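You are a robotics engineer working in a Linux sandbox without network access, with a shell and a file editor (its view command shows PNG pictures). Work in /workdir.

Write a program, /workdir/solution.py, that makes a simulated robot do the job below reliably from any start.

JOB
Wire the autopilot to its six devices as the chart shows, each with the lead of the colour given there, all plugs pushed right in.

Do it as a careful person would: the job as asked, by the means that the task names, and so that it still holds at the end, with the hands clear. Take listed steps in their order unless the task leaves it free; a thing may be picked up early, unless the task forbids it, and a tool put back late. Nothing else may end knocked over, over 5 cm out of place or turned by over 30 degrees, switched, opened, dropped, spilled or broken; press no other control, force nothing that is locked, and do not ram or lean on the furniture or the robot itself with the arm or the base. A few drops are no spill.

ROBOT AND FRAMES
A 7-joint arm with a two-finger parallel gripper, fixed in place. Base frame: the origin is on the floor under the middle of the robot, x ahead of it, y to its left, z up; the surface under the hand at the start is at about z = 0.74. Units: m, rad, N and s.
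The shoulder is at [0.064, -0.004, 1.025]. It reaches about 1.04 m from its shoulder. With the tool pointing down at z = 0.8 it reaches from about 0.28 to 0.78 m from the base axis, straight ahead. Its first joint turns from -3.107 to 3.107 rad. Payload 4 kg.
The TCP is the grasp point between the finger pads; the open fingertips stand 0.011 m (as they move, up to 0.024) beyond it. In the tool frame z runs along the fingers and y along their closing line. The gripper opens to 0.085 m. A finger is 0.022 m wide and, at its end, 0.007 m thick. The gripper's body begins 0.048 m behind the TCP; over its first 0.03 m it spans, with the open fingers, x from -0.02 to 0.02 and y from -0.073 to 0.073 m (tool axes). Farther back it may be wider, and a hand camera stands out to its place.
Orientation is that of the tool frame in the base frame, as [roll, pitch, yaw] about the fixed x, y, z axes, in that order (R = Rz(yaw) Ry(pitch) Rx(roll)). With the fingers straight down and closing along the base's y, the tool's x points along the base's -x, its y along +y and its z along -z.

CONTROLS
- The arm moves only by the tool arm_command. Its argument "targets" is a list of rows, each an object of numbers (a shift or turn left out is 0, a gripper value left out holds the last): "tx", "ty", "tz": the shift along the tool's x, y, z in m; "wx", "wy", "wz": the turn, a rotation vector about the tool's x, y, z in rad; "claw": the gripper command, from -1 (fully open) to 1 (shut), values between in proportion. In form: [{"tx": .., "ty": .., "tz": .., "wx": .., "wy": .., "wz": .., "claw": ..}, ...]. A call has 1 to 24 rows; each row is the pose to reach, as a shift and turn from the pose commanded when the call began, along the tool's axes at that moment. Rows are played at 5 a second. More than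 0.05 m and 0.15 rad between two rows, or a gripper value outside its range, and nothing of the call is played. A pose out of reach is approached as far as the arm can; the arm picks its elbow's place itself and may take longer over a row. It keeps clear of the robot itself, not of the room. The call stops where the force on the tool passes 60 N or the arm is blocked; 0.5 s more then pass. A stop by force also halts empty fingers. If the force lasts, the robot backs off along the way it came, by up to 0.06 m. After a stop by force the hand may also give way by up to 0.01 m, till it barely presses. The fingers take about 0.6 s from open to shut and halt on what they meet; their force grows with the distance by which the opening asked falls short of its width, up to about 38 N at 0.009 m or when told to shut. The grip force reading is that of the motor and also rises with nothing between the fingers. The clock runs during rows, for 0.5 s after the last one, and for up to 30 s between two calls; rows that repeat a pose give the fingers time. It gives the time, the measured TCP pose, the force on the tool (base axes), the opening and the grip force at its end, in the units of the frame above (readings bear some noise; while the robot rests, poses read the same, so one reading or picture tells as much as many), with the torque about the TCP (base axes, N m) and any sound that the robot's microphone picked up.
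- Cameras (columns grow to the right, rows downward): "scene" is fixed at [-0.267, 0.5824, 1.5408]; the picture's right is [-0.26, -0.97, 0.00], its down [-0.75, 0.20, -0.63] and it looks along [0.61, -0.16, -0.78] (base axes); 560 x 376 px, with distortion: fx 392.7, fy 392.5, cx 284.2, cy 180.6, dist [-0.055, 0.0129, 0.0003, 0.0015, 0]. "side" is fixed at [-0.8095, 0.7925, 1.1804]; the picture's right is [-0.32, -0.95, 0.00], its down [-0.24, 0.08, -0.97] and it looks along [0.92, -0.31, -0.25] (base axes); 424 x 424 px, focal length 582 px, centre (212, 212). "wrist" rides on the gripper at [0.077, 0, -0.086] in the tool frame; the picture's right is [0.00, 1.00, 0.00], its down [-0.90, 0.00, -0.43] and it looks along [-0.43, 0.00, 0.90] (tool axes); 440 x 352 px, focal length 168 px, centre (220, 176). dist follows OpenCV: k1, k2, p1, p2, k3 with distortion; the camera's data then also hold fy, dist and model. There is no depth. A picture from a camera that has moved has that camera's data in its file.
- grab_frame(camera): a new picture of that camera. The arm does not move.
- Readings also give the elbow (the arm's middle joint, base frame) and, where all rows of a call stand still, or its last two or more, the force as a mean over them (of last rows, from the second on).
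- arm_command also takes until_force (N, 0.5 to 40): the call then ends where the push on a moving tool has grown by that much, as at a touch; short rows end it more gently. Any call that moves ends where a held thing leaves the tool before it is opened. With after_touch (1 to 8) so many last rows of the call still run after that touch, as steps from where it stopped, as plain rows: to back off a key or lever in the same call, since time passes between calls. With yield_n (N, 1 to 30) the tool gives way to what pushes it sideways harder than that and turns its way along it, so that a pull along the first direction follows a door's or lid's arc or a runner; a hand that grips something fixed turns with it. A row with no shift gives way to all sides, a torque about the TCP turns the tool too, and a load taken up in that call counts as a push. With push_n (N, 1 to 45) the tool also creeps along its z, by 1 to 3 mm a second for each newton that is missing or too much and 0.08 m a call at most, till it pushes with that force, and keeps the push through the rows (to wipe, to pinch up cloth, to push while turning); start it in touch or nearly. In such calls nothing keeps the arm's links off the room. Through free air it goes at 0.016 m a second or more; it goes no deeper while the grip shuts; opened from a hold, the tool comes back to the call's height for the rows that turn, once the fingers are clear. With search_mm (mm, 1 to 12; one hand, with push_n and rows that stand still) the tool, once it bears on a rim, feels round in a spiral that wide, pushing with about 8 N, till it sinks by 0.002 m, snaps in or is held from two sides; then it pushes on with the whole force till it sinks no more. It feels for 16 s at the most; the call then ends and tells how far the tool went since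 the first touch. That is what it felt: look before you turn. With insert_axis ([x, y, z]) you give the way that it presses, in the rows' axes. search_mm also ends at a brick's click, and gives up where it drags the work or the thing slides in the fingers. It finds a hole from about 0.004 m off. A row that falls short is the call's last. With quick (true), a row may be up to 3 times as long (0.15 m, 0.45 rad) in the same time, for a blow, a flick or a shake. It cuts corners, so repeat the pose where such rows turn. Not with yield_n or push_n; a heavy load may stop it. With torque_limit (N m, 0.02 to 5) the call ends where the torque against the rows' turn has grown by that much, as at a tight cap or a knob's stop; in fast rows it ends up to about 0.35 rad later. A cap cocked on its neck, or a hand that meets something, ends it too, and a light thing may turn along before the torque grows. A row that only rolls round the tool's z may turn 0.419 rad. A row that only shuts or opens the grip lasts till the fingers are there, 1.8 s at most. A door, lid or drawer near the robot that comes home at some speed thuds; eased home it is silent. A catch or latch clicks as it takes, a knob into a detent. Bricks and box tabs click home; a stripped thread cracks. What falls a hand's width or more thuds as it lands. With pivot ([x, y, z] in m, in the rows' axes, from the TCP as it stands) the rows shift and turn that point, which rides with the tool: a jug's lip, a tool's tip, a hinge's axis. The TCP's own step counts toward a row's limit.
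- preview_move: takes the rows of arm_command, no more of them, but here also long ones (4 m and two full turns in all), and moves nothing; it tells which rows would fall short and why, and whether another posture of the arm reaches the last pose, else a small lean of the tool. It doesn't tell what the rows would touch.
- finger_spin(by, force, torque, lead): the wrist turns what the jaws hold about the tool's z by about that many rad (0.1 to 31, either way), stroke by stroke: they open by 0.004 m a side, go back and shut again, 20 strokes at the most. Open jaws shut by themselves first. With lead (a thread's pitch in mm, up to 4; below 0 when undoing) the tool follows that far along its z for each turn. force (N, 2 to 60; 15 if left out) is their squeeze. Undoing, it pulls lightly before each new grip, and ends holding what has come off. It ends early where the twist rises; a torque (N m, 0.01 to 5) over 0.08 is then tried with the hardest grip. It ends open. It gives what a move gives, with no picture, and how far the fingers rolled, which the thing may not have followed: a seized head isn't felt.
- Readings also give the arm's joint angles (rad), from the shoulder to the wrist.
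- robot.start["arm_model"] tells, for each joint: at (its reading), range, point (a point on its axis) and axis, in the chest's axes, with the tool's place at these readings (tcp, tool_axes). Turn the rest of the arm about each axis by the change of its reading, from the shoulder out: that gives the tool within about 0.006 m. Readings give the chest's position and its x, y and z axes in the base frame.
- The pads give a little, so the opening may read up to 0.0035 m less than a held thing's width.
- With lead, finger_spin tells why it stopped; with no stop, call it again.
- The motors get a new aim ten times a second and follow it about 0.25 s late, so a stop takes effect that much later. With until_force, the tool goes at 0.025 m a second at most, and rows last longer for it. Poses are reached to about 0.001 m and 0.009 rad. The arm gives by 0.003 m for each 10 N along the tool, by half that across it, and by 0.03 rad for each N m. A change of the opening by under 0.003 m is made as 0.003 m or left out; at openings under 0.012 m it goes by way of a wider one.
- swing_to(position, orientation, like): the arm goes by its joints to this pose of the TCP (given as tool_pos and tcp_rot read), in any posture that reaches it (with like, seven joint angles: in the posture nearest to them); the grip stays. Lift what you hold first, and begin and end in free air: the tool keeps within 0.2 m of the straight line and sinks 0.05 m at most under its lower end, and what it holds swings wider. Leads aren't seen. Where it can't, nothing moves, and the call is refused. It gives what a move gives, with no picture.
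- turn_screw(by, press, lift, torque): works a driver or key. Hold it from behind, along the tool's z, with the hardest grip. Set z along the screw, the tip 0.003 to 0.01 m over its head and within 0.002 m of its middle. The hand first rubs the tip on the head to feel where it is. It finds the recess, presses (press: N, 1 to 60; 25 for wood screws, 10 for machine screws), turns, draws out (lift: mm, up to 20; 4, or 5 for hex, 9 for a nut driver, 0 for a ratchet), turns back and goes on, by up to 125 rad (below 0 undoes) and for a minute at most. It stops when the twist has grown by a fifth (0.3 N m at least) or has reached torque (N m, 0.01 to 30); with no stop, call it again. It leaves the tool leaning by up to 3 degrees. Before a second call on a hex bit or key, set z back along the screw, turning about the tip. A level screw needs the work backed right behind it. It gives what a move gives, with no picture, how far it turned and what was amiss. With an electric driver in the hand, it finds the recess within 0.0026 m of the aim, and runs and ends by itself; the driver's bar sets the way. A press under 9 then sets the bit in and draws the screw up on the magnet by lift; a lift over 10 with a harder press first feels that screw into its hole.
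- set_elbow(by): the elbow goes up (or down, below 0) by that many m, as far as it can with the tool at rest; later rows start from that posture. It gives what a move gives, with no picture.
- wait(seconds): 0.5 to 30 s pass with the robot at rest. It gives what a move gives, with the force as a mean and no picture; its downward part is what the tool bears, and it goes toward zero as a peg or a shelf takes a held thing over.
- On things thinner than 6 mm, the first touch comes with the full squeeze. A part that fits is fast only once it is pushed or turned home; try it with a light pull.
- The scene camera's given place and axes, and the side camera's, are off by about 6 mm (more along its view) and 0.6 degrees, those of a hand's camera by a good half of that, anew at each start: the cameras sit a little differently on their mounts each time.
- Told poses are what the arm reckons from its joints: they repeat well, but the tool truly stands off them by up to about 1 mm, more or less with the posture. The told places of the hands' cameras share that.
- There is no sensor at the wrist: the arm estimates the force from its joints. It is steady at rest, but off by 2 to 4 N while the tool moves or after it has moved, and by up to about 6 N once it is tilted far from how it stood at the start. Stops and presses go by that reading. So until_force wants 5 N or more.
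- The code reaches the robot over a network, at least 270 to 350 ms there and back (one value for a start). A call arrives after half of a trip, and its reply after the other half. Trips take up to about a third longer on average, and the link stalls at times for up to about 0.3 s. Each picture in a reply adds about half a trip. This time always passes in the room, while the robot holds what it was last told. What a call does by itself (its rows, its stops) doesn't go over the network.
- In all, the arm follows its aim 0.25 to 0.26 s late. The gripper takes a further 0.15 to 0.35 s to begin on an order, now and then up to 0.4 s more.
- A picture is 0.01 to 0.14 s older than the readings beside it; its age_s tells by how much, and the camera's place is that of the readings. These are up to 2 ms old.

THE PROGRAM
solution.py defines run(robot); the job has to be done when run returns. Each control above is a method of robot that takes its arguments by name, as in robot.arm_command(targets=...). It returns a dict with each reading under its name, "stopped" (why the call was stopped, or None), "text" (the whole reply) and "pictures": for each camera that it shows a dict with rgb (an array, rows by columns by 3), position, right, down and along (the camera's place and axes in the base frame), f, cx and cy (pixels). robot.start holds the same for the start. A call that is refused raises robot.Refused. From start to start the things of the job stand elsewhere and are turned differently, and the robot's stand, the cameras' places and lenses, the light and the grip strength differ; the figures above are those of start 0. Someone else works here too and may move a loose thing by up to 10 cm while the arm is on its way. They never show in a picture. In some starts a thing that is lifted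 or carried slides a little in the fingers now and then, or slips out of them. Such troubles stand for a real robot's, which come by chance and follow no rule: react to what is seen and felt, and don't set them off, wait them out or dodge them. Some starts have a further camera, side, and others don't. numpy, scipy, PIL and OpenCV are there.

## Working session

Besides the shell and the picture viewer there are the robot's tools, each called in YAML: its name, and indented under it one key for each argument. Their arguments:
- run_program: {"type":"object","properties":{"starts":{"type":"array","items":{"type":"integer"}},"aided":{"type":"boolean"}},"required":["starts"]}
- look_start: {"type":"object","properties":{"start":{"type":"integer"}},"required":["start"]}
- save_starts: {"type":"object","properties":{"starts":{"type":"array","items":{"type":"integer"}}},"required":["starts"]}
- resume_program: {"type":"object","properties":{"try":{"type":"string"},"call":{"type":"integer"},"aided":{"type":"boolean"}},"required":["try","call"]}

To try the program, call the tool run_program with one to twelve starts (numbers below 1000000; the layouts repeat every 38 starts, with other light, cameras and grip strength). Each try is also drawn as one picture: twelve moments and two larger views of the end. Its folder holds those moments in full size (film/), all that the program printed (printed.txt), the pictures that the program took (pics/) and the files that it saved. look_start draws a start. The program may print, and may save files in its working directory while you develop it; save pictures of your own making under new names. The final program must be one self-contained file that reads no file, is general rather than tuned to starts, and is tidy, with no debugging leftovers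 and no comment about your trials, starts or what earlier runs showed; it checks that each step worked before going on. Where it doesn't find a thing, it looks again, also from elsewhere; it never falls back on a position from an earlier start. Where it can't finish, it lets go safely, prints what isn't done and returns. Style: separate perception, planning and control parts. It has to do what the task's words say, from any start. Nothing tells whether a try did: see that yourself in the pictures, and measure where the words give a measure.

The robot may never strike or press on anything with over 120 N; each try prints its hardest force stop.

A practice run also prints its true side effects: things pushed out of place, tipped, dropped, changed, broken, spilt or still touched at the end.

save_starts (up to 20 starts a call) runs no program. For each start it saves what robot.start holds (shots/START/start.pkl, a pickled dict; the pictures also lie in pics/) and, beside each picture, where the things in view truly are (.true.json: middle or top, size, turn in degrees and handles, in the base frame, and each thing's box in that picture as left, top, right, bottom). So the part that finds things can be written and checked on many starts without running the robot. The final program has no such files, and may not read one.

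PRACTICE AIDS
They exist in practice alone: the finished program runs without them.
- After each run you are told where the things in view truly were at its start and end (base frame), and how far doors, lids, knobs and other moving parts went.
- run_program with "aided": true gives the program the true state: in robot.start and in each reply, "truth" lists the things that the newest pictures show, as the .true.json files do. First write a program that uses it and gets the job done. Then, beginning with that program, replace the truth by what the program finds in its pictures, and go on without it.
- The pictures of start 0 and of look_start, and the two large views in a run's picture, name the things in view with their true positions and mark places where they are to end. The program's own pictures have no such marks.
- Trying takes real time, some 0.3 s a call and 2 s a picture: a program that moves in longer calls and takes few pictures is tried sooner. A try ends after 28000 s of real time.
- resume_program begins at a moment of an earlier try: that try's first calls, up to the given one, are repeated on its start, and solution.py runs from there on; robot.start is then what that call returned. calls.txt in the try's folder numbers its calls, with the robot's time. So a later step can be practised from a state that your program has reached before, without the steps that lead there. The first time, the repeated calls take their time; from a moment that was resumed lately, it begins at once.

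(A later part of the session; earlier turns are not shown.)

```bash
cd /workdir; grep -v '^      \[d' runs/011_start5/log.txt | grep -v '^   [a-z]* \[' | cut -c1-210 | head -130
```

```text
rail [  569.5     -8.88   739.82    -0.      -0.   -1581.34] cam [-0.86 -0.19  4.58  0.29 -4.01  0.47] 0.1736480845056576
seated {}
== 40s orange AIRSPEED [-51.01 -30.56] -0.02
inspect Plug(colour='orange', p=array([-0.05, -0.03,  0.01]), heading=0.0011722135773131193, width=0.013, score=0.7962577566504478)
grasp [  0.   -10.    -1.33] 0.34 0.024 4.6 True
  again [0.88 3.26 0.  ] -0.04 0.66 q [ 0.62  0.58  0.69  2.19  1.93 -0.35  1.04]
  gap 0.0127 at [-0.03  0.03 -0.4 ] [ 1.13 -2.39 -1.2 ]
  carried True None [ 2.02 -1.58 -1.3 ] 0.0127 [-0.18  0.71  0.56  1.96  1.93 -0.58  1.62]
  before [-0.04 -8.18  0.52]
  in [0.11 3.98 0.04] [ 0.76 -5.69  2.1 ] 
  push [ 0.02  5.97 -0.3 ] [-0.8  -9.41  3.1 ] 
  push [ 0.31  6.98 -0.46] [ -1.25 -14.21   5.2 ] 
  push [ 0.2  10.54 -0.44] [ -2.05 -14.62   5.7 ] heard: snap
  relaxed [ 2.35 -4.38  0.2 ] [ 0.07  1.7  -0.26]
seated {}
== 86s orange port F [-67.39 -38.03] 0.98
inspect Plug(colour='orange', p=array([-0.07, -0.04,  0.01]), heading=0.9576909376615985, width=0.013, score=0.8418705857569171)
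grasp [ -1.2  -10.    -1.33] 0.34 0.019 5.1 True
cannot reach [ 0.08  0.49  0.34  2.1   2.25 -0.62  1.91]
seated {}
== 107s orange port F [-69.09 -36.98] 0.96
inspect Plug(colour='orange', p=array([-0.07, -0.04,  0.01]), heading=0.94236129998602, width=0.013, score=0.7967189164651978)
grasp [ -1.2  -10.    -1.33] 0.34 0.019 4.3 True
  again [0.77 1.76 0.  ] 0.06 0.72 q [ 0.14  0.59  0.39  2.03  2.17 -0.64  1.93]
  gap 0.0127 at [0.08 0.2  0.11] [-0.69 -0.91 -0.7 ]
  carried True None [ 1.62 -1.88 -0.2 ] 0.0127 [ 0.09  0.63  0.5   2.12  1.83 -0.39  1.49]
  before [ 0.39 -6.84  0.52]
  in [-0.33  4.68 -0.4 ] [-0.76 -3.61  1.1 ] 
  push [ 0.27  5.58 -0.28] [-0.32 -8.    2.1 ] 
  push [ 0.27 10.18 -0.58] [ 0.28 -7.6   2.8 ] heard: snap
  relaxed [ 2.45 -4.27  0.6 ] [ 0.38  1.25 -0.57]
seated {}
== 152s blue port A [-135.92 -107.34] -0.42
inspect Plug(colour='blue', p=array([-0.14, -0.11,  0.01]), heading=-0.40812094589049464, width=0.017, score=0.7691188992291528)
grasp [-0.  -4.5 -3.9] 0.1 0.028 11.5 False
pull clear 15 [ -0.3  -43.22  18.62] -0.40812094589049464 0.03 0.018000000000000002 1.24 True to [-145.27 -130.3     6.5 ] -0.40812094589049464
  again [0. 0. 0.] 0.0 0.0 q [ 1.05  0.69  0.97  2.05  2.35 -0.79 -0.02]
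  cord gap 0.0024
   None
seated {}
== 184s green port B [259.93 -90.02] 0.32
inspect Plug(colour='green', p=array([ 0.26, -0.09,  0.01]), heading=0.3275433242901653, width=0.017, score=0.8087531635838168)
grasp [ 0.  -4.5 -3.9] 0.1 0.028 9.9 False
pull clear 15 [  0.   -33.23  18.62] 0.3275433242901653 0.03 0.018000000000000002 0.74 True to [ 267.8  -113.04    6.5 ] 0.3275433242901653
  again [0. 0. 0.] 0.0 0.0 q [-0.18  0.75  0.73  1.76  2.48 -0.88  1.53]
  cord gap 0.0024
   None
seated {}
== 216s blue port A [-145.84 -129.01] -0.41
inspect Plug(colour='blue', p=array([-0.15, -0.13,  0.01]), heading=-0.38118298858586286, width=0.017, score=0.780090037853487)
grasp [ 0.  -4.5 -3.9] 0.1 0.028 0.0 True
  again [-0.21  0.8   0.  ] -0.0 0.75 q [ 1.21  0.82  1.23  2.09  2.15 -0.89  0.19]
  gap 0.0172 at [0.12 0.16 0.57] [ 1.62 -1.68 -0.7 ]
  carried True None [ 1.52 -1.58  0.4 ] 0.0172 [ 0.79  0.88  1.02  1.85  2.14 -0.89  0.68]
  before [ 0.06 -8.24  0.1 ]
  in [ 0.04  1.23 -0.31] [-0.61 -8.31  1.1 ] 
  search [ 0.18  2.58 -0.14] [-0.9  -0.21 -1.5 ]  ['the tool went since the first touch: [0.0026, 0.0001, 0.0019]']
  push [ 0.26  2.57 -0.08] [-1.12 -7.71  1.3 ] 
  push [ 0.25  2.59 -0.19] [ -0.54 -15.41   3.8 ] 
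  push [ 0.32  5.59 -0.49] [ -0.01 -18.1    6.1 ] 
  push [ 0.32  5.58 -0.73] [  0.46 -24.8    7.5 ] 
  push [ 0.27  6.67 -1.76] [  0.11 -29.8    7.2 ] heard: snap
  relaxed [ 0.86 -5.49 -1.2 ] [ 0.11 -1.46 -1.  ]
seated {}
== 271s blue GPS [-174.93  -77.43] 0.61
inspect Plug(colour='blue', p=array([-0.17, -0.08,  0.01]), heading=0.5977645289008064, width=0.017, score=0.7441828853490773)
grasp [ 0.  -4.5 -3.9] 0.1 0.028 0.0 True
  again [ 0.8  -0.82  0.  ] 0.02 0.77 q [ 0.91  0.71  0.86  1.92  2.31 -0.8   1.  ]
  gap 0.0168 at [ 0.33 -0.27  0.1 ] [ 1.81 -1.28  0.2 ]
  carried True None [ 0.31 -0.5   0.4 ] 0.0168 [ 1.09  0.98  0.99  1.59  2.22 -0.99  0.15]
  before [ 0.2  -7.48  0.25]
  in [-0.44  0.63  0.8 ] [  2.54 -12.87   4.9 ] 
  search [0.48 1.44 0.15] [-0.59 -1.11  0.1 ]  ['the tool went since the first touch: [0.0028, -0.0014, 0.0016]']
  push [0.51 1.43 0.11] [ 0.3 -9.2  3. ] 
  push [0.45 1.45 0.09] [  1.76 -15.28   4.8 ] 
  push [-0.05  1.86 -0.32] [  2.93 -21.77   7.9 ] 
  push [ 0.16  6.11 -1.37] [  3.83 -22.06   7.2 ] heard: snap
  relaxed [ 3.08 -7.37  2.5 ] [ 0.59 -2.57 -0.88]
seated {}
== 329s yellow RECEIVER [ 28.47 -83.85] -0.19
inspect Plug(colour='yellow', p=array([ 0.03, -0.08,  0.01]), heading=-0.19242539425544347, width=0.017, score=0.7832191473534029)
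grasp [ 0.  -4.5 -0.4] 0.1 0.028 11.4 False
pull clear 15 [ -0.6  -68.21  18.62] -0.19242539425544347 0.03 0.018000000000000002 2.49 True to [  24.21 -109.32    6.5 ] -0.19242539425544347
  again [0. 0. 0.] 0.0 0.0 q [ 0.65  0.66  1.04  2.17  2.27 -0.77  0.76]
  cord gap 0.0024
   None
seated {}
== 362s yellow RECEIVER [  21.22 -106.57] -0.26
inspect Plug(colour='yellow', p=array([ 0.02, -0.11,  0.01]), heading=-0.23272535202776323, width=0.017, score=0.7845638057277087)
grasp [ 0.  -4.5 -0.4] 0.1 0.022 15.2 False
pull clear 15 [  1.24 -63.19  18.62] -0.17272535202776318 0.03 0.018000000000000002 2.24 True to [ -13.12 -124.13    6.5 ] -0.11636267601388162
  again [0. 0. 0.] 0.0 0.0 q [ 0.69  0.63  1.04  2.23  2.27 -0.73  0.78]
  cord gap 0.0024
   None
seated {}
== 394s white port D [-296.51 -100.4 ] -0.36
inspect Plug(colour='white', p=array([-0.29, -0.1 ,  0.01]), heading=-0.4491831530320689, width=0.013, score=0.6665792097087188)
grasp [ 0.  -7.  -3.9] 0.1 0.024 11.8 False
pull clear 15 [ -0.98 -83.16  18.62] -0.14918315303206908 0.03 0.024599999999999997 4.14 True to [-288.88 -133.84    6.5 ] -0.4491831530320689
  again [0. 0. 0.] 0.0 0.0 q [ 1.42  0.86  1.06  1.81  2.27 -1.   -0.16]
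  cord gap 0.0015
   None
seated {}
== 428s red port E [137.95 -93.03] -0.4
inspect Plug(colour='red', p=array([ 0.14, -0.09,  0.01]), heading=-0.41191284911005166, width=0.013, score=0.7912659456012069)
grasp [-0.  -4.5 -0.4] 0.1 0.024 1.2 True
  again [-0.14  0.35  0.  ] 0.0 0.76 q [ 0.35  0.74  1.03  2.01  2.22 -0.82  0.78]
  gap 0.0127 at [ 0.06  0.25 -0.29] [ 0.23 -2.4  -1.4 ]
  carried True None [ 0.51 -0.49  0.2 ] 0.0127 [ 0.42  0.81  0.87  1.86  2.23 -0.81  0.92]
  before [ 0.4  -7.35  0.03]
  in [-0.17  2.58  0.13] [ 1.08 -7.59  0.7 ] 
  search [ 0.25  6.25 -0.07] [ 1.02 -1.69 -0.4 ]  ['the tool went since the first touch: [0.005, -0.0004, 0.001]']
  push [ 0.3   6.23 -0.02] [ 0.78 -7.69  2.  ] 
  push [ 0.23  7.45 -0.4 ] [  0.34 -13.7    3.8 ] heard: snap
  relaxed [ 1.17 -6.89  0.2 ] [ 0.02 -0.89  0.25]
seated {}
== 480s red POWER [192.07 -97.85] -0.65
inspect Plug(colour='red', p=array([ 0.19, -0.1 ,  0.01]), heading=-0.7119685063738683, width=0.013, score=0.716998495101448)
grasp [ 0.  -4.5 -3.9] 0.1 0.024 13.9 False
pull clear 15 [  0.   -26.23  18.62] -0.7119685063738683 0.03 0.018000000000000002 14.005860475209808 False to [ 210.47 -145.64    6.5 ] -0.35598425318693416
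  again [0.94 0.19 0.  ] 0.0 0.63 q [ 0.24  0.81  1.07  1.93  2.24 -0.95  0.56]
  cord gap 0.0024
   stopped in row 2: the force on the tool changed by as much as was asked; the commanded pose now lies on the row's line, as far along as the tool got
seated {}
== 514s red POWER [189.89 -97.52] -0.75
inspect Plug(colour='red', p=array([ 0.19, -0.1 ,  0.01]), heading=-0.7126184902641906, width=0.013, score=0.7055610665044295)
grasp [-0.  -4.5 -3.9] 0.1 0.024 14.4 False
pull clear 9 [  0.   -26.23  18.62] -0.7126184902641906 0.03 0.018000000000000002 13.838741276492241 False to [ 208.79 -145.77    6.5 ] -0.7126184902641906
  again [0.68 0.45 0.  ] -0.16 0.66 q [ 0.24  0.79  1.05  1.94  2.26 -0.92  0.53]
  cord gap 0.0024
```

```bash
cd /workdir && ls && cat mk.sh && wc -l src/*.py && cat src/a_head.py src/b_geometry.py src/c_coarse.py src/d_fine.py
```

```text
base.py
cal.pkl
coarse.pkl
data.py
dbg.py
dev.py
e1.py
e2.py
e3.py
e4.py
face.npy
lib.py
mk.sh
mont.py
pics
runs
shots
solution.py
src
start0
t1.py
t10.py
t11.py
t2.py
t2b.py
t3.py
t4.py
t5.py
t6.py
t7.py
t8.py
t9.py
t_coarse.py
t_kin.py
up.py
v
x1.py
x2.py
#!/bin/bash
# usage: mk.sh main.py  -> solution.py ; lib.py holds the parts alone
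cat src/[a-y]_*.py > lib.py; cat lib.py $1 > solution.py; python3 -c "import solution"
   68 src/a_head.py
  125 src/b_geometry.py
   56 src/c_coarse.py
   84 src/d_fine.py
  158 src/f_leads.py
  155 src/k_plan.py
  127 src/m_arm.py
  254 src/p_job.py
 1027 total
"""Wires the autopilot to its six devices as the chart shows.

The rail frame has its origin on the table under the middle of the autopilot's front:
u runs along the row of boxes from the GPS to POWER, v into their fronts, z up.
Lengths are in metres, angles in radians.
"""
import copy
import functools
import itertools
from collections import Counter
from dataclasses import dataclass

import cv2
import numpy as np
from scipy import ndimage
from scipy.optimize import least_squares, linear_sum_assignment, minimize
from scipy.spatial.transform import Rotation

MM = 0.001
UP = np.array([0.0, 0.0, 1.0])
TABLE_Z = 0.74

# The hand.
FULL_GAP = 0.0852
FINGER_HALF = 0.011
FINGER_THICK = 0.0078
NARROW_TIP_Z = 0.0243

# The leads.
HUES = {"red": (357, 15), "orange": (25, 13), "yellow": (50, 14), "green": (133, 40), "blue": (216, 28)}
COLOURS = [*HUES, "white"]
PLUG_LENGTH = 0.025
PLUG_HEIGHT = 0.013
PIN_LENGTH = 0.009
FLAT, ROUND = 0.017, 0.013
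CORD_LENGTH = 0.36
CORD_RADIUS = 0.002


# The boxes on the rail.
@dataclass(frozen=True)
class Box:
    u: float
    paint: str
    width: float = 0.052
    depth: float = 0.056


@dataclass(frozen=True)
class Socket:
    name: str
    u: float
    plug_width: float


BOXES = [Box(-0.280, "light"), Box(-0.150, "dark"), Box(0.0, "dark", 0.222, 0.066),
         Box(0.150, "teal"), Box(0.215, "purple"), Box(0.280, "red")]
DEVICES = [Socket("GPS", -0.280, FLAT), Socket("RECEIVER", -0.215, FLAT), Socket("BUZZER", -0.150, ROUND),
           Socket("RADIO", 0.150, FLAT), Socket("AIRSPEED", 0.215, ROUND), Socket("POWER", 0.280, ROUND)]
PORTS = [Socket(f"port {letter}", 0.034 * (k - 2.5), FLAT if k < 3 else ROUND) for k, letter in enumerate("ABCDEF")]
SOCKET_Z = 0.036
LABEL_Z = 0.062
LABEL_HALF = (0.0108, 0.0117)
TABLE_AREA = (-0.42, -0.30, 0.42, -0.004)


class Unfinished(Exception):
    """The job cannot be carried on."""


# ---------------------------------------------------------------- geometry

@dataclass
class Pose:
    """A rigid frame: the columns of R are its axes, p is its origin."""
    R: np.ndarray
    p: np.ndarray

    @classmethod
    def from_vector(cls, shift_and_turn):
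        return cls(Rotation.from_rotvec(shift_and_turn[3:]).as_matrix(), np.array(shift_and_turn[:3], float))

    @classmethod
    def level(cls, x, y, z, yaw):
        return cls.from_vector([x, y, z, 0.0, 0.0, yaw])

    def __matmul__(self, other):
        if isinstance(other, Pose):
            return Pose(self.R @ other.R, self.R @ other.p + self.p)
        return np.asarray(other, float) @ self.R.T + self.p

    def inverse(self):
        return Pose(self.R.T, -self.R.T @ self.p)

    def vector(self):
        return np.r_[self.p, Rotation.from_matrix(self.R).as_rotvec()]

    def shifted(self, by):
        return Pose(self.R, self.p + by)


CAMERA_MOUNT = Pose(Rotation.from_euler("xz", [-0.4451, np.pi / 2]).as_matrix(), np.array([0.077, 0.0, -0.0862]))


def ramp(value, zero, one):
    return np.clip((value - zero) / (one - zero), 0.0, 1.0)


def wrapped(angle):
    return (angle + np.pi) % (2 * np.pi) - np.pi


def grid(*axes):
    return np.stack(np.meshgrid(*axes, indexing="ij"), -1).reshape(-1, len(axes))


def ahead(heading):
    """The level direction that is turned by `heading` from the rail's v, to the left."""
    return np.array([-np.sin(heading), np.cos(heading), 0.0])


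def hand_pose(position, heading=0.0, tilt=0.0):
    """Fingers down and leaning forward by `tilt`, with the hand's camera behind them."""
    z = ahead(heading) * np.sin(tilt) - UP * np.cos(tilt)
    x = -ahead(heading) * np.cos(tilt) - UP * np.sin(tilt)
    return Pose(np.c_[x, np.cross(z, x), z], np.array(position, float))


def placed(points, spots):
    """Points (n, 3) of a level thing at each of the spots (m, 3: x, y, yaw): (m, n, 3)."""
    x, y, yaw = np.asarray(spots, float).T[:, :, None]
    cos, sin = np.cos(yaw), np.sin(yaw)
    a, b, z = points.T
    return np.stack([x + cos * a - sin * b, y + sin * a + cos * b, z + 0 * x], -1)


def tip_depth(gap):
    """How far the fingertips stand beyond the TCP: they swing forward as they close."""
    return np.interp(gap, [0.02, 0.035, 0.06, FULL_GAP], [NARROW_TIP_Z, 0.0235, 0.0195, 0.011])


def hand_girth(height, gap):
    """The half sizes of the hand along the tool's x and y at a height above the fingertips."""
    heights = [0.0, 0.014, 0.022, 0.036, 0.052, 0.07, 0.095, 0.14]
    x = np.interp(height, heights, [FINGER_HALF, FINGER_HALF, FINGER_HALF, 0.014, 0.015, 0.02, 0.022, 0.04])
    y = np.interp(height, heights, gap / 2 + np.array([FINGER_THICK, FINGER_THICK, 0.014, 0.022, 0.033, 0.044, 0.056, 0.056]))
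    return x, np.minimum(y, 0.075)


class View:
    """A picture and the camera that took it; `pose` is the camera's (right, down, along)."""

    def __init__(self, picture):
        self.rgb = np.asarray(picture["rgb"], np.float32) / 255
        left, _, right = np.linalg.svd(np.array([picture[k] for k in ("right", "down", "along")]).T)
        self.pose = Pose(left @ right, np.array(picture["position"], float))
        self.focal = np.array([picture["f"], picture.get("fy", picture["f"])])
        self.centre = np.array([picture["cx"], picture["cy"]]) - 0.5
        self.dist = np.array(picture.get("dist", np.zeros(5)), float)
        self.hidden = np.zeros(self.rgb.shape[:2], bool)

    def leads(self):
        return lead_maps(self)

    def moved_to(self, pose):
        view = copy.copy(self)
        view.pose = pose
        return view

    def project(self, points):
        local = self.pose.inverse() @ points
        flat = local[..., :2] / np.maximum(local[..., 2:], 1e-4)
        if self.dist.any():
            r2 = np.minimum((flat ** 2).sum(-1, keepdims=True), 1.5)
            flat = flat * (1 + self.dist[0] * r2 + self.dist[1] * r2 ** 2)
        return flat * self.focal + self.centre

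    def on_level(self, pixels, z):
        """Where the rays through the pixels meet the level plane at height z."""
        flat = (np.asarray(pixels, float).reshape(-1, 2) - self.centre) / self.focal
        flat = flat / (1 + self.dist[0] * (flat ** 2).sum(-1, keepdims=True))
        rays = np.c_[flat, np.ones(len(flat))] @ self.pose.R.T
        return self.pose.p + rays * (z - self.pose.p[2]) / rays[:, 2:]

    def sample(self, image, points, outside=0.0):
        """The values of an image of the picture's size at the places where the points show."""
        pixels = self.project(points)
        where = [pixels[..., 1], pixels[..., 0]]
        if image.ndim == 2:
            return ndimage.map_coordinates(image, where, order=1, cval=outside)
        return np.stack([ndimage.map_coordinates(image[..., k], where, order=1, cval=outside)
                         for k in range(image.shape[2])], -1)


# ---------------------------------------------------------------- perception: the rail

def paint_maps(rgb):
    """How much each pixel looks like the paint of each box."""
    hue, saturation, value = cv2.split(cv2.cvtColor(rgb, cv2.COLOR_RGB2HSV))
    value = value / np.percentile(value, 75)

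    def near(centre, width):
        return ramp(np.abs((hue - centre + 180) % 360 - 180), width, width / 2)

    maps = {"red": near(358, 16) * ramp(saturation, 0.45, 0.6),
            "purple": near(280, 45) * ramp(saturation, 0.15, 0.3),
            "teal": near(170, 30) * ramp(saturation, 0.25, 0.4),
            "dark": ramp(value, 0.55, 0.4),
            "light": ramp(value, 0.6, 0.9) * ramp(saturation, 0.45, 0.3)}
    return {name: cv2.GaussianBlur(m.astype(np.float32), (0, 0), 1.2) for name, m in maps.items()}


def climb(score, start, steps):
    """The local maximum of a score that takes a batch of parameter rows, and its value."""
    simplex = start + np.r_[np.zeros((1, len(steps))), np.diag(steps)]
    best = minimize(lambda x: -score(x[None])[0], start, method="Nelder-Mead",
                    options={"initial_simplex": simplex, "xatol": min(steps) / 40, "fatol": 1e-3})
    return best.x, -best.fun


def find_rail_roughly(views):
    """The rail frame to a centimetre or two, from the row of painted boxes; None if unseen."""
    maps = [paint_maps(view.rgb) for view in views]
    insides = [(box.paint, grid(box.u + np.linspace(-1, 1, 3 if box.width < 0.1 else 7) * (box.width / 2 - 7 * MM),
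                                box.depth * np.array([0.14, 0.5, 0.86]), TABLE_Z + np.array([0.02, 0.042, 0.064])))
               for box in BOXES]

    def score(spots):
        return sum(np.log(0.03 + np.mean([view.sample(m[paint], placed(points, spots)).mean(-1)
                                          for view, m in zip(views, maps)], 0))
                   for paint, points in insides)

    purple = next(box for box in BOXES if box.paint == "purple")
    spots = []
    for view, m in zip(views, maps):
        _, _, stats, centres = cv2.connectedComponentsWithStats((m["purple"] > 0.5).astype(np.uint8))
        for blob in np.argsort(-stats[1:, cv2.CC_STAT_AREA])[:6] + 1:
            x, y, _ = view.on_level(centres[blob], TABLE_Z + 0.045)[0]
            for yaw in np.radians(np.arange(0, 360, 5)):
                origin = Pose.level(x, y, 0, yaw) @ [-purple.u, -purple.depth / 2, 0]
                if np.hypot(*origin[:2]) < 1.1:
                    spots.append([origin[0], origin[1], yaw])
    if not spots:
        return None
    spots = np.array(spots)
    (x, y, yaw), best = max((climb(score, spots[k], [0.02, 0.02, 0.06]) for k in np.argsort(-score(spots))[:3]),
                            key=lambda found: found[1])
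    return Pose.level(x, y, TABLE_Z, yaw) if best > -9 else None


LABELS = np.array([[port.u, 0.0, LABEL_Z] for port in PORTS])


def label_outline(margin):
    """Points round a port's white label, from its middle; `margin` outside its edge."""
    a, b = np.add(LABEL_HALF, margin)
    run = np.linspace(-0.8, 0.8, 5)
    return np.array([[side * a, 0, t * LABEL_HALF[1]] for side in (-1, 1) for t in run]
                    + [[t * LABEL_HALF[0], 0, side * b] for side in (-1, 1) for t in run])


def label_contrast(view, grey, middles, margin):
    """How much brighter it is just inside the outline of labels at these places than just outside."""
    inner, outer = (view.sample(grey, middles[..., None, :] + label_outline(m)) for m in (-margin, margin))
    return ((inner - outer) / (inner + outer + 0.05)).mean(-1)


def find_label_row(view):
    """The rail frame, from a view whose camera is given in a rough rail frame."""
    grey = cv2.GaussianBlur(view.rgb.mean(2), (0, 0), 0.7)
    spots = grid(np.arange(-0.06, 0.061, 0.003), np.arange(-0.05, 0.051, 0.003), np.arange(-0.15, 0.151, 0.025))

    def score(spots):
        return label_contrast(view, grey, placed(LABELS, spots), 2 * MM).mean(-1)

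    (u, v, yaw), best = climb(score, spots[np.argmax(score(spots))], [0.002, 0.002, 0.02])
    return Pose.level(u, v, 0, yaw) if best > 0.12 else None


def label_pixels(view):
    """The middles of the labels that show well in a view: their places on the rail and in the picture."""
    grey = view.rgb.mean(2)
    shifts = grid(np.arange(-10, 10.1) * MM, [0], np.arange(-12, 12.1) * MM)
    row = LABELS + shifts[np.argmax(label_contrast(view, grey, LABELS + shifts[:, None], 1.5 * MM).mean(1))]
    shifts = grid(np.arange(-2.4, 2.5, 0.2) * MM, [0], np.arange(-3, 3.1, 0.2) * MM)
    contrast = label_contrast(view, grey, row + shifts[:, None], 0.8 * MM)
    clear = contrast.max(0) > max(0.1, 0.8 * np.median(contrast.max(0)))
    return LABELS[clear], view.project(row + shifts[contrast.argmax(0)])[clear]


def fingertip_outline(margin):
    """Points on the outline of both wide open fingertips as the hand's camera sees them (tool frame)."""
    x, z = 0.0096 + margin, 0.0097 + margin
    inner, outer = FULL_GAP / 2 - margin, FULL_GAP / 2 + FINGER_THICK + margin
    corners = np.array([[x, outer, z - 0.006], [x, outer, z], [x, inner, z], [-x, inner, z], [-x, inner, z - 0.02]])
    points = np.concatenate([a + np.linspace(0.2, 0.8, 5)[:, None] * (b - a) for a, b in zip(corners, corners[1:])])
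    return np.r_[points, points * [1, -1, 1]]


def fingertip_pixels(views):
    """Points on the open fingertips, and where they show in the hand camera's pictures."""
    grey = np.max([view.rgb.mean(2) for view in views], axis=0)
    lens = views[0].moved_to(CAMERA_MOUNT)

    def score(shifts):
        inner, outer = (lens.sample(grey, fingertip_outline(m) + shifts[:, None]) for m in (-0.6 * MM, 0.6 * MM))
        return ((outer - inner) / (outer + inner + 0.05)).mean(-1) * 10

    shifts = grid(*[np.arange(-18, 18.1, 1.2) * MM] * 3)
    shift, _ = climb(score, shifts[np.argmax(score(shifts))], [0.5 * MM] * 3)
    points = fingertip_outline(0)[[7, 14, 27, 34]]
    return points, lens.project(points + shift)


def calibrate(views, table_views):
    """The rail's frame in the frame of the views, the hand camera's offset, and the misfit in pixels."""
    seen = [label_pixels(view) for view in views]
    tips, tip_pixels = fingertip_pixels(table_views)
    spread = np.array([4 * MM, 4 * MM, 6 * MM, 0.007, 0.007, 0.007])

    def label_misfit(x):
        rail, offset = Pose.level(x[0], x[1], x[2], x[3]), Pose.from_vector(x[4:])
        return np.concatenate([(view.moved_to(view.pose @ offset).project(rail @ points) - pixels).ravel()
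                               for view, (points, pixels) in zip(views, seen)])

    def misfit(x):
        tip_misfit = views[0].moved_to(CAMERA_MOUNT @ Pose.from_vector(x[4:])).project(tips) - tip_pixels
        return np.r_[label_misfit(x), tip_misfit.ravel() / 0.3, x[4:] / spread, x[2] / (2 * MM)]

    x = least_squares(misfit, np.zeros(10), loss="soft_l1", x_scale=0.01).x
    errors = np.abs(label_misfit(x))
    return Pose.level(*x[:4]), Pose.from_vector(x[4:]), np.median(errors) if len(errors) >= 24 else np.inf
```

```bash
cd /workdir && cat src/f_leads.py src/k_plan.py
```

```text
# ---------------------------------------------------------------- perception: the leads

@dataclass
class Plug:
    """A loose plug: the middle of its body, and the way its pin points."""
    colour: str
    p: np.ndarray
    heading: float
    width: float
    score: float

    @property
    def pose(self):
        return Pose.level(*self.p, self.heading)


def hand_mask(lens, gap):
    """The pixels that the hand hides; `lens` is a view whose camera is given in the tool frame."""
    mask = np.zeros(lens.rgb.shape[:2], np.uint8)
    for side in (-1, 1):
        corners = []
        for height in (0.0, 0.022, 0.036, 0.052, 0.07):
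            x, y = hand_girth(height, gap)
            corners += [[a, side * b, tip_depth(gap) - height] for a in (-x, x) for b in (gap / 2, y + 0.15 * height)]
        cv2.fillConvexPoly(mask, cv2.convexHull(np.int32(np.round(lens.project(corners)))), 1)
    mask[270:] = 1
    return ndimage.binary_dilation(mask, iterations=3)


def colour_maps(rgb):
    """How much each pixel of a white-balanced picture has each lead's hue."""
    hue, saturation, _ = cv2.split(cv2.cvtColor(rgb.astype(np.float32), cv2.COLOR_RGB2HSV))
    return {colour: ramp(np.abs((hue - centre + 180) % 360 - 180), width + 2, width - 2)
            * ramp(saturation, 0.12, 0.42 if colour == "green" else 0.6)
            for colour, (centre, width) in HUES.items()}


def lead_maps(view):
    """For each lead's colour, how much each pixel shows it; NaN where the hand hides the table."""
    table = grid(np.arange(-0.34, 0.34, 0.005), np.arange(-0.26, -0.01, 0.005), [0])
    rgb = view.rgb / np.nanmedian(view.sample(np.where(view.hidden[..., None], np.nan, view.rgb), table, np.nan), 0)
    maps = colour_maps(rgb)
    pale = rgb.min(2)
    coloured = sum(maps.values()) > 0.2
    ground = cv2.medianBlur(np.uint8(np.clip(np.where(coloured | view.hidden, 1, pale) * 100, 0, 255)), 41) / 100
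    maps["white"] = ramp(pale / np.maximum(ground, 0.6), 1.06, 1.24) * ~coloured
    return {colour: np.where(view.hidden, np.nan, m).astype(np.float32) for colour, m in maps.items()}


def plug_score(views, colour, width, spots):
    """How well a plug at each of the spots (x, y, heading, z) matches the outline of its colour."""
    a, b = width / 2, PLUG_LENGTH / 2
    edge = np.array([[side * a, t * b, 0] for side in (-1, 1) for t in (-0.7, -0.35, 0, 0.35, 0.7)]
                    + [[t * a, b, 0] for t in (-0.5, -0.2, 0.2, 0.5)] + [[t * a, -b, 0] for t in (-0.85, 0.85)])
    normal = np.repeat([[-1, 0, 0], [1, 0, 0], [0, 1, 0], [0, -1, 0]], [5, 5, 4, 2], 0)
    solid = np.r_[grid([-a / 2, a / 2], [-0.6 * b, 0, 0.6 * b], [0]),
                  grid([0], -b - np.array([4, 7, 10, 14]) * MM, [0]), grid([0], b + np.array([7, 11]) * MM, [0])]
    weights = np.repeat([0.2 / 6, 0.2 / 4, -0.1 / 2], [6, 4, 2])
    lift = spots[:, 3, None, None] * UP
    edge, solid = placed(edge, spots[:, :3]) + lift, placed(solid, spots[:, :3]) + lift
    normal = placed(normal, spots[:, :3] * [0, 0, 1])
    scores = []
    for view in views:
        image, margin = view.leads[colour], max(1.2 * MM, 1.3 * view.pose.p[2] / view.focal[0])
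        facing = ((view.pose.p - edge) * normal).sum(-1, keepdims=True) / view.pose.p[2]
        outline = edge - UP * np.clip(facing * 10, -1, 1) * (PLUG_HEIGHT / 2 - 1.5 * MM)
        inner, outer, body = (view.sample(image, points, np.nan)
                              for points in (outline - margin * normal, outline + margin * normal, solid))
        scores.append(0.6 * (inner - outer).mean(-1) + body @ weights)
    scores = np.array(scores)
    return np.nansum(scores, 0) / (np.isfinite(scores).sum(0) + 0.1)


def fit_plug(views, colour, width, spot, free_height=False):
    steps = np.array([2 * MM, 2 * MM, 0.15, 2 * MM])[:4 if free_height else 3]

    def score(x):
        return 10 * plug_score(views, colour, width, np.c_[x, np.tile(spot[len(steps):], (len(x), 1))])

    x, best = climb(score, spot[:len(steps)], steps)
    u, v, heading, z = np.r_[x, spot[len(steps):]]
    return Plug(colour, np.array([u, v, z]), wrapped(heading), width, best / 10)


def find_plugs(views, colour, width, area):
    """The plugs of a colour that lie within an area (least u, least v, most u, most v), the clearest first."""
    us, vs = np.arange(area[0], area[2], 2 * MM), np.arange(area[1], area[3], 2 * MM)
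    cells = grid(us, vs, [PLUG_HEIGHT / 2])
    seen = np.array([view.sample(view.leads[colour], cells, np.nan) for view in views])
    plan = (np.nansum(seen, 0) / (np.isfinite(seen).sum(0) + 0.01)).reshape(len(us), len(vs))
    blob = ndimage.gaussian_filter(plan, 2.5) - ndimage.gaussian_filter(plan, 10)
    peaks = np.flatnonzero((blob == ndimage.maximum_filter(blob, 5)) & (blob > 0.15))
    peaks = peaks[np.argsort(-blob.ravel()[peaks])[:10]]
    tries = grid(*[np.arange(-9, 9.1, 3) * MM] * 2, np.radians(np.arange(0, 360, 15)), [0])
    spots = np.concatenate([tries + [u, v, 0, z] for u, v, z in cells[peaks]] or [np.zeros((0, 4))])
    scores = plug_score(views, colour, width, spots)
    plugs = []
    while len(plugs) < 3 and len(spots) and scores.max() > 0.3:
        spot = spots[scores.argmax()]
        plug = fit_plug(views, colour, width, spot)
        if all(np.linalg.norm(plug.p - other.p) > 0.011 for other in plugs):
            plugs.append(plug)
        inside = np.abs(plug.pose.inverse() @ spots[:, [0, 1, 3]])[:, :2] < [0.009, 0.02]
        apart = ~inside.all(1) & (np.linalg.norm(spots[:, :2] - spot[:2], axis=1) > 0.005)
        spots, scores = spots[apart], scores[apart]
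    return sorted(plugs, key=lambda plug: -plug.score)


def lead_points(views, middle, reach):
    """Points on the middle lines of all that lies within `reach` of a place, and their colours."""
    axes = [np.arange(c - reach, c + reach, 1.5 * MM) for c in middle[:2]] + [np.arange(-0.008, 0.07, 2 * MM)]
    cells = grid(*axes)
    votes = np.zeros((len(COLOURS) + 2, len(cells)), np.int8)
    blank, unseen = len(COLOURS), len(COLOURS) + 1
    for view in views:
        maps = np.array([view.leads[colour] for colour in COLOURS])
        kinds = np.where(view.hidden, unseen, np.where(maps.sum(0) > 0.4, maps.argmax(0), blank))
        pixels = view.project(cells)
        votes[ndimage.map_coordinates(kinds, pixels.T[::-1], order=0, cval=unseen), np.arange(len(cells))] += 1
    filled = (votes[blank] == 0) & (votes[:blank].max(0) >= 2) & (votes[unseen] <= len(views) - 3) & (cells[:, 1] < -3 * MM)
    upright = np.zeros((3, 3, 3), bool)
    upright[1, 1] = True
    runs = ndimage.label(filled.reshape([len(axis) for axis in axes]), upright)[0].ravel()[filled] - 1
    size = np.bincount(runs)
    points = np.stack([np.bincount(runs, cells[filled, k]) / size for k in range(3)], -1)
    kinds = np.stack([np.bincount(runs, count[filled]) for count in votes[:blank]]).argmax(0)
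    points[points[:, 2] < 4.2 * MM, 2] = CORD_RADIUS
    return points, np.array(COLOURS)[kinds]


def trace_cord(points, plug, length=0.075):
    """Level frames every 5 mm along a plug's cord, from its boot on, through the points of its colour."""
    step = 5 * MM
    frames = [plug.pose @ Pose.level(0, -PLUG_LENGTH / 2 - 2 * step, 0, 0)]
    while len(frames) * step < length:
        near = points[(np.linalg.norm(points - frames[-1].p, axis=1) < 0.025)]
        options = []
        for turn in np.linspace(-0.36, 0.36, 13):
            frame = frames[-1] @ Pose.level(0, 0, 0, turn) @ Pose.level(0, -step, 0, 0)
            local = frame.inverse() @ near
            band = (np.abs(local[:, 0]) < 3.5 * MM) & (np.abs(local[:, 1] + step / 2) < 1.5 * step) \
                & (np.abs(local[:, 2]) < 7 * MM)
            support = np.exp(-(local[band, 0] / (2 * MM)) ** 2).sum() * (1 - 0.5 * abs(turn))
            options.append((support, frame, local[band, 2]))
        support, frame, heights = max(options, key=lambda option: option[0])
        if support < 4:
            break
        frames.append(frame.shifted(UP * np.median(heights)))
    return frames


def seated_share(views, socket, colour):
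    """How much of the top of a plug that sits in the socket shows that colour."""
    top = grid(socket.u + np.array([-3, 0, 3]) * MM, np.array([-20, -14, -8]) * MM, [SOCKET_Z + PLUG_HEIGHT / 2])
    shares = [view.sample(view.leads[colour], top, np.nan).mean() for view in views]
    return np.nanmax([0, *shares])


# ---------------------------------------------------------------- planning

@dataclass
class Grasp:
    """Where the TCP goes, how far the fingers are open on the way down, and how bad a choice it is."""
    pose: Pose
    heading: float
    tilt: float
    gap: float
    cost: float
    clear: bool


def hand_shell(gap):
    """Points on the outside of the fingers, the hand and its camera (tool frame)."""
    heights = np.arange(0, 0.141, 0.007)
    x, y = hand_girth(heights, gap)
    shell = [np.c_[a * x, b * y, tip_depth(gap) - heights] for a in (-1, 0, 1) for b in (-1, -0.5, 0, 0.5, 1)]
    return np.concatenate(shell + [grid([0.05, 0.1], [-0.03, 0, 0.03], [-0.11, -0.065])])


def rail_clearance(points, seated=()):
    """How far the nearest of the points is from the boxes, their aerials and the plugs in them."""
    blocks = [[(-0.33, -0.002, 0), (0.33, 0.08, 0.012)], [(-0.308, 0, 0), (0.308, 0.08, 0.074)],
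              [(-0.113, 0, 0), (0.113, 0.08, 0.084)], [(-0.31, 0.02, 0), (-0.19, 0.08, 0.122)],
              [(0.12, 0.02, 0), (0.25, 0.08, 0.122)]]
    blocks += [[(s.u - s.plug_width / 2, -0.03, SOCKET_Z - 0.007), (s.u + s.plug_width / 2, 0, SOCKET_Z + 0.007)]
               for s in seated]
    low, high = np.array(blocks).transpose(1, 0, 2)[:, :, None]
    return np.maximum(low - points, points - high).max(-1).min()


def lead_clearance(pose, gap, points):
    """How far the hand at a pose, come down along its fingers, stays from the leads' points."""
    x, y, z = (pose.inverse() @ points).T
    height = tip_depth(gap) - z
    half_x, half_y = hand_girth(height, gap)
    apart = np.max([np.abs(x) - half_x, np.abs(y) - half_y, 1 * MM - 2 * (height + CORD_RADIUS)], 0)
    return np.sort(np.r_[apart, [0.01] * 3])[2]


def tilt_to_reach(position, heading, shoulder):
    """The least forward lean of the fingers that leaves the elbow bent with the TCP at this place."""
    for tilt in np.arange(0.1, 0.5, 0.025):
        wrist = hand_pose(position, heading, tilt) @ [0, 0, -0.309]
        if np.linalg.norm(wrist - shoulder) < 0.695:
            break
    return tilt


def fingers_at(spot, heading, tilt, gap, floor):
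    """The TCP pose with the fingertips about a spot and their lowest corner at the height `floor`."""
    pose = hand_pose([spot[0], spot[1], floor + FINGER_HALF * np.sin(abs(tilt))], heading, tilt)
    return pose.shifted(-pose.R[:, 2] * NARROW_TIP_Z)


def rate_grasp(pose, heading, tilt, gap, bias, points, seated):
    leads, rail = lead_clearance(pose, gap, points), rail_clearance(pose @ hand_shell(gap), seated)
    cost = bias + 3 * ramp(leads, 2.5 * MM, 0) + 3 * ramp(rail, 6 * MM, 2 * MM) \
        + max(-leads, 0) / MM + 10 * max(2 * MM - rail, 0) / MM
    return Grasp(pose, heading, tilt, gap, cost, leads > 0.5 * MM and rail > 2 * MM)


def plan_plug_grasp(plug, least_tilt, points, seated):
    """The best way to take a plug by the rear of its body, with the pin standing out in front."""
    grasps = []
    base = max(plug.p[2] - PLUG_HEIGHT / 2, 0)
    for (room, shift), back, raised, lean in itertools.product(
            [(5.5, 0), (4, 0), (2.5, 0), (3, 1.2), (3, -1.2)], (4.5, 7, 10), (0, 1), (0, 0.12, 0.24)):
        tilt, gap = least_tilt + lean, plug.width + 2 * room * MM
        if tilt > max(least_tilt, 0.36):
            continue
        floor = max(base, 5 * MM) if raised else base + 1.5 * MM
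        pose = fingers_at(plug.pose @ [shift * MM, -back * MM, 0], plug.heading, tilt, gap, floor)
        bias = 0.25 * (5.5 - room + abs(shift)) + 0.25 * (back - 4.5) + raised * (1.2 + 8 * (tilt - 0.1)) + 5 * lean
        grasps.append(rate_grasp(pose, plug.heading, tilt, gap, bias, points, seated))
    return min(grasps, key=lambda grasp: (not grasp.clear, grasp.cost))


def plan_cord_grasp(cord, points, seated):
    """The best way to take a cord near its plug, given level frames along it."""
    grasps = []
    for (k, frame), room, turn, tilt in itertools.product(
            enumerate(cord), (6, 4, 2.5), (0, -0.3, 0.3), (0.03, 0.25)):
        heading, gap = wrapped(frame.vector()[5] + turn), 2 * (CORD_RADIUS + room * MM) + 0.022 * abs(turn) + 2 * MM
        pose = fingers_at(frame.p - (k == 0) * 3 * MM * frame.R[:, 1], heading, tilt, gap, max(frame.p[2] - 6 * MM, 0.5 * MM))
        bias = 0.25 * k + 0.2 * (6 - room) + 3 * abs(turn) + 8 * tilt
        grasps.append(rate_grasp(pose, heading, tilt, gap, bias, points, seated))
    return min(grasps, key=lambda grasp: (not grasp.clear, grasp.cost))


def without_own(points, colours, plug, cord):
    """The points that belong neither to the plug nor to the traced part of its cord."""
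    local = plug.pose.inverse() @ points
    own = (np.abs(local[:, 0]) < plug.width / 2 + 2.5 * MM) & (np.abs(local[:, 1] + 3 * MM) < PLUG_LENGTH / 2 + 7 * MM)
    for frame in cord:
        own |= np.linalg.norm((points - frame.p) * [1, 1, 0.3], axis=1) < 5.5 * MM
    pin = (np.abs(local[:, 0]) < plug.width / 2 + 1 * MM) & (np.abs(local[:, 1]) < PLUG_LENGTH / 2 + PIN_LENGTH + 2 * MM)
    return points[~(own & (colours == plug.colour)) & ~(pin & (colours == "white") & (local[:, 1] > 0) & (local[:, 2] < 6 * MM))]


def lies_under(plug, points):
    """Whether a cord crosses above the plug, so that it would be lifted with it."""
    x, y, z = (plug.pose.inverse() @ points).T
    return ((np.abs(x) < plug.width / 2 + 2 * MM) & (y > -PLUG_LENGTH / 2) & (y < PLUG_LENGTH / 2 + PIN_LENGTH + 2 * MM)
            & (z > 1 * MM)).sum() > 5


def plan_free_spot(plug, points, seated):
    """A place behind the plug where it would lie clear of everything, as (place, heading)."""
    options = []
    for back, side, share in itertools.product((0.025, 0.04, 0.055), (0, -0.015, 0.015, -0.03, 0.03, -0.045, 0.045),
                                               (1, 0.5, 0)):
        place, heading = plug.pose @ [side, -back, 0], plug.heading - np.clip(plug.heading, -1.2, 1.2) * (1 - share)
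        gap = plug.width + 0.02
        clearance = min(lead_clearance(fingers_at(place + ahead(heading) * y, heading, 0, gap, 0), gap, points)
                        for y in (-0.008, 0.012))
        rail = rail_clearance(fingers_at(place, heading, 0.1, gap, 0) @ hand_shell(gap), seated)
        cost = 20 * (back + abs(side)) + 0.3 * abs(heading) + 0.3 * abs(heading - plug.heading) \
            + 4 * ramp(clearance, 0.004, -0.008) + 8 * ramp(rail, 0.015, 0) + 8 * ramp(place[1], -0.21, -0.25)
        options.append((cost, place, heading))
    return min(options, key=lambda option: option[0])[1:]


def final_loop(sockets):
    """Points (u, v) along the loop that a lead makes once it joins its two sockets."""
    left, right = (socket.u for socket in sockets)
    half = (right - left) / 2
    angle = np.linspace(0, np.pi, 60)
    depth = (CORD_LENGTH - 0.9 * half) / 2 - 0.2 * half
    return np.c_[left + half * (1 - np.cos(angle)), -0.03 - depth * np.sin(angle) ** 0.75]


def next_lead(wiring, loose, trouble):
    """The lead to begin with, so that finished loops come to lie on few of the plugs still loose."""
    def covers(first, later):
        loop = final_loop(wiring[first])
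        return sum(ramp(np.linalg.norm(loop - plug.p[:2], axis=1).min(), 0.04, 0.015) for plug in loose[later])

    cost = {pair: covers(*pair) for pair in itertools.permutations(loose, 2)}
    return min(itertools.permutations(loose),
               key=lambda order: trouble[order[0]] + sum(cost[pair] for pair in itertools.combinations(order, 2)))[0]


def pair_up(plugs, sockets):
    """A lead's plugs with their sockets, so that its loop opens out; the better one to move first comes first."""
    if len(plugs) == 1 or len(sockets) == 1:
        return [(plugs[0], min(sockets, key=lambda socket: abs(socket.u - plugs[0].p[0])))]
    forward = sum(ahead(plug.heading) for plug in plugs) + 0.3 * ahead(0)
    left, right = sorted(plugs, key=lambda plug: np.cross(forward, UP) @ plug.p)
    spans = [right.p[0] - sockets[0].u, sockets[1].u - left.p[0]]
    pairs = [(left, sockets[0]), (right, sockets[1])]
    return [pairs[k] for k in np.argsort([span if span > 0.05 else 1 - span for span in spans])]
```

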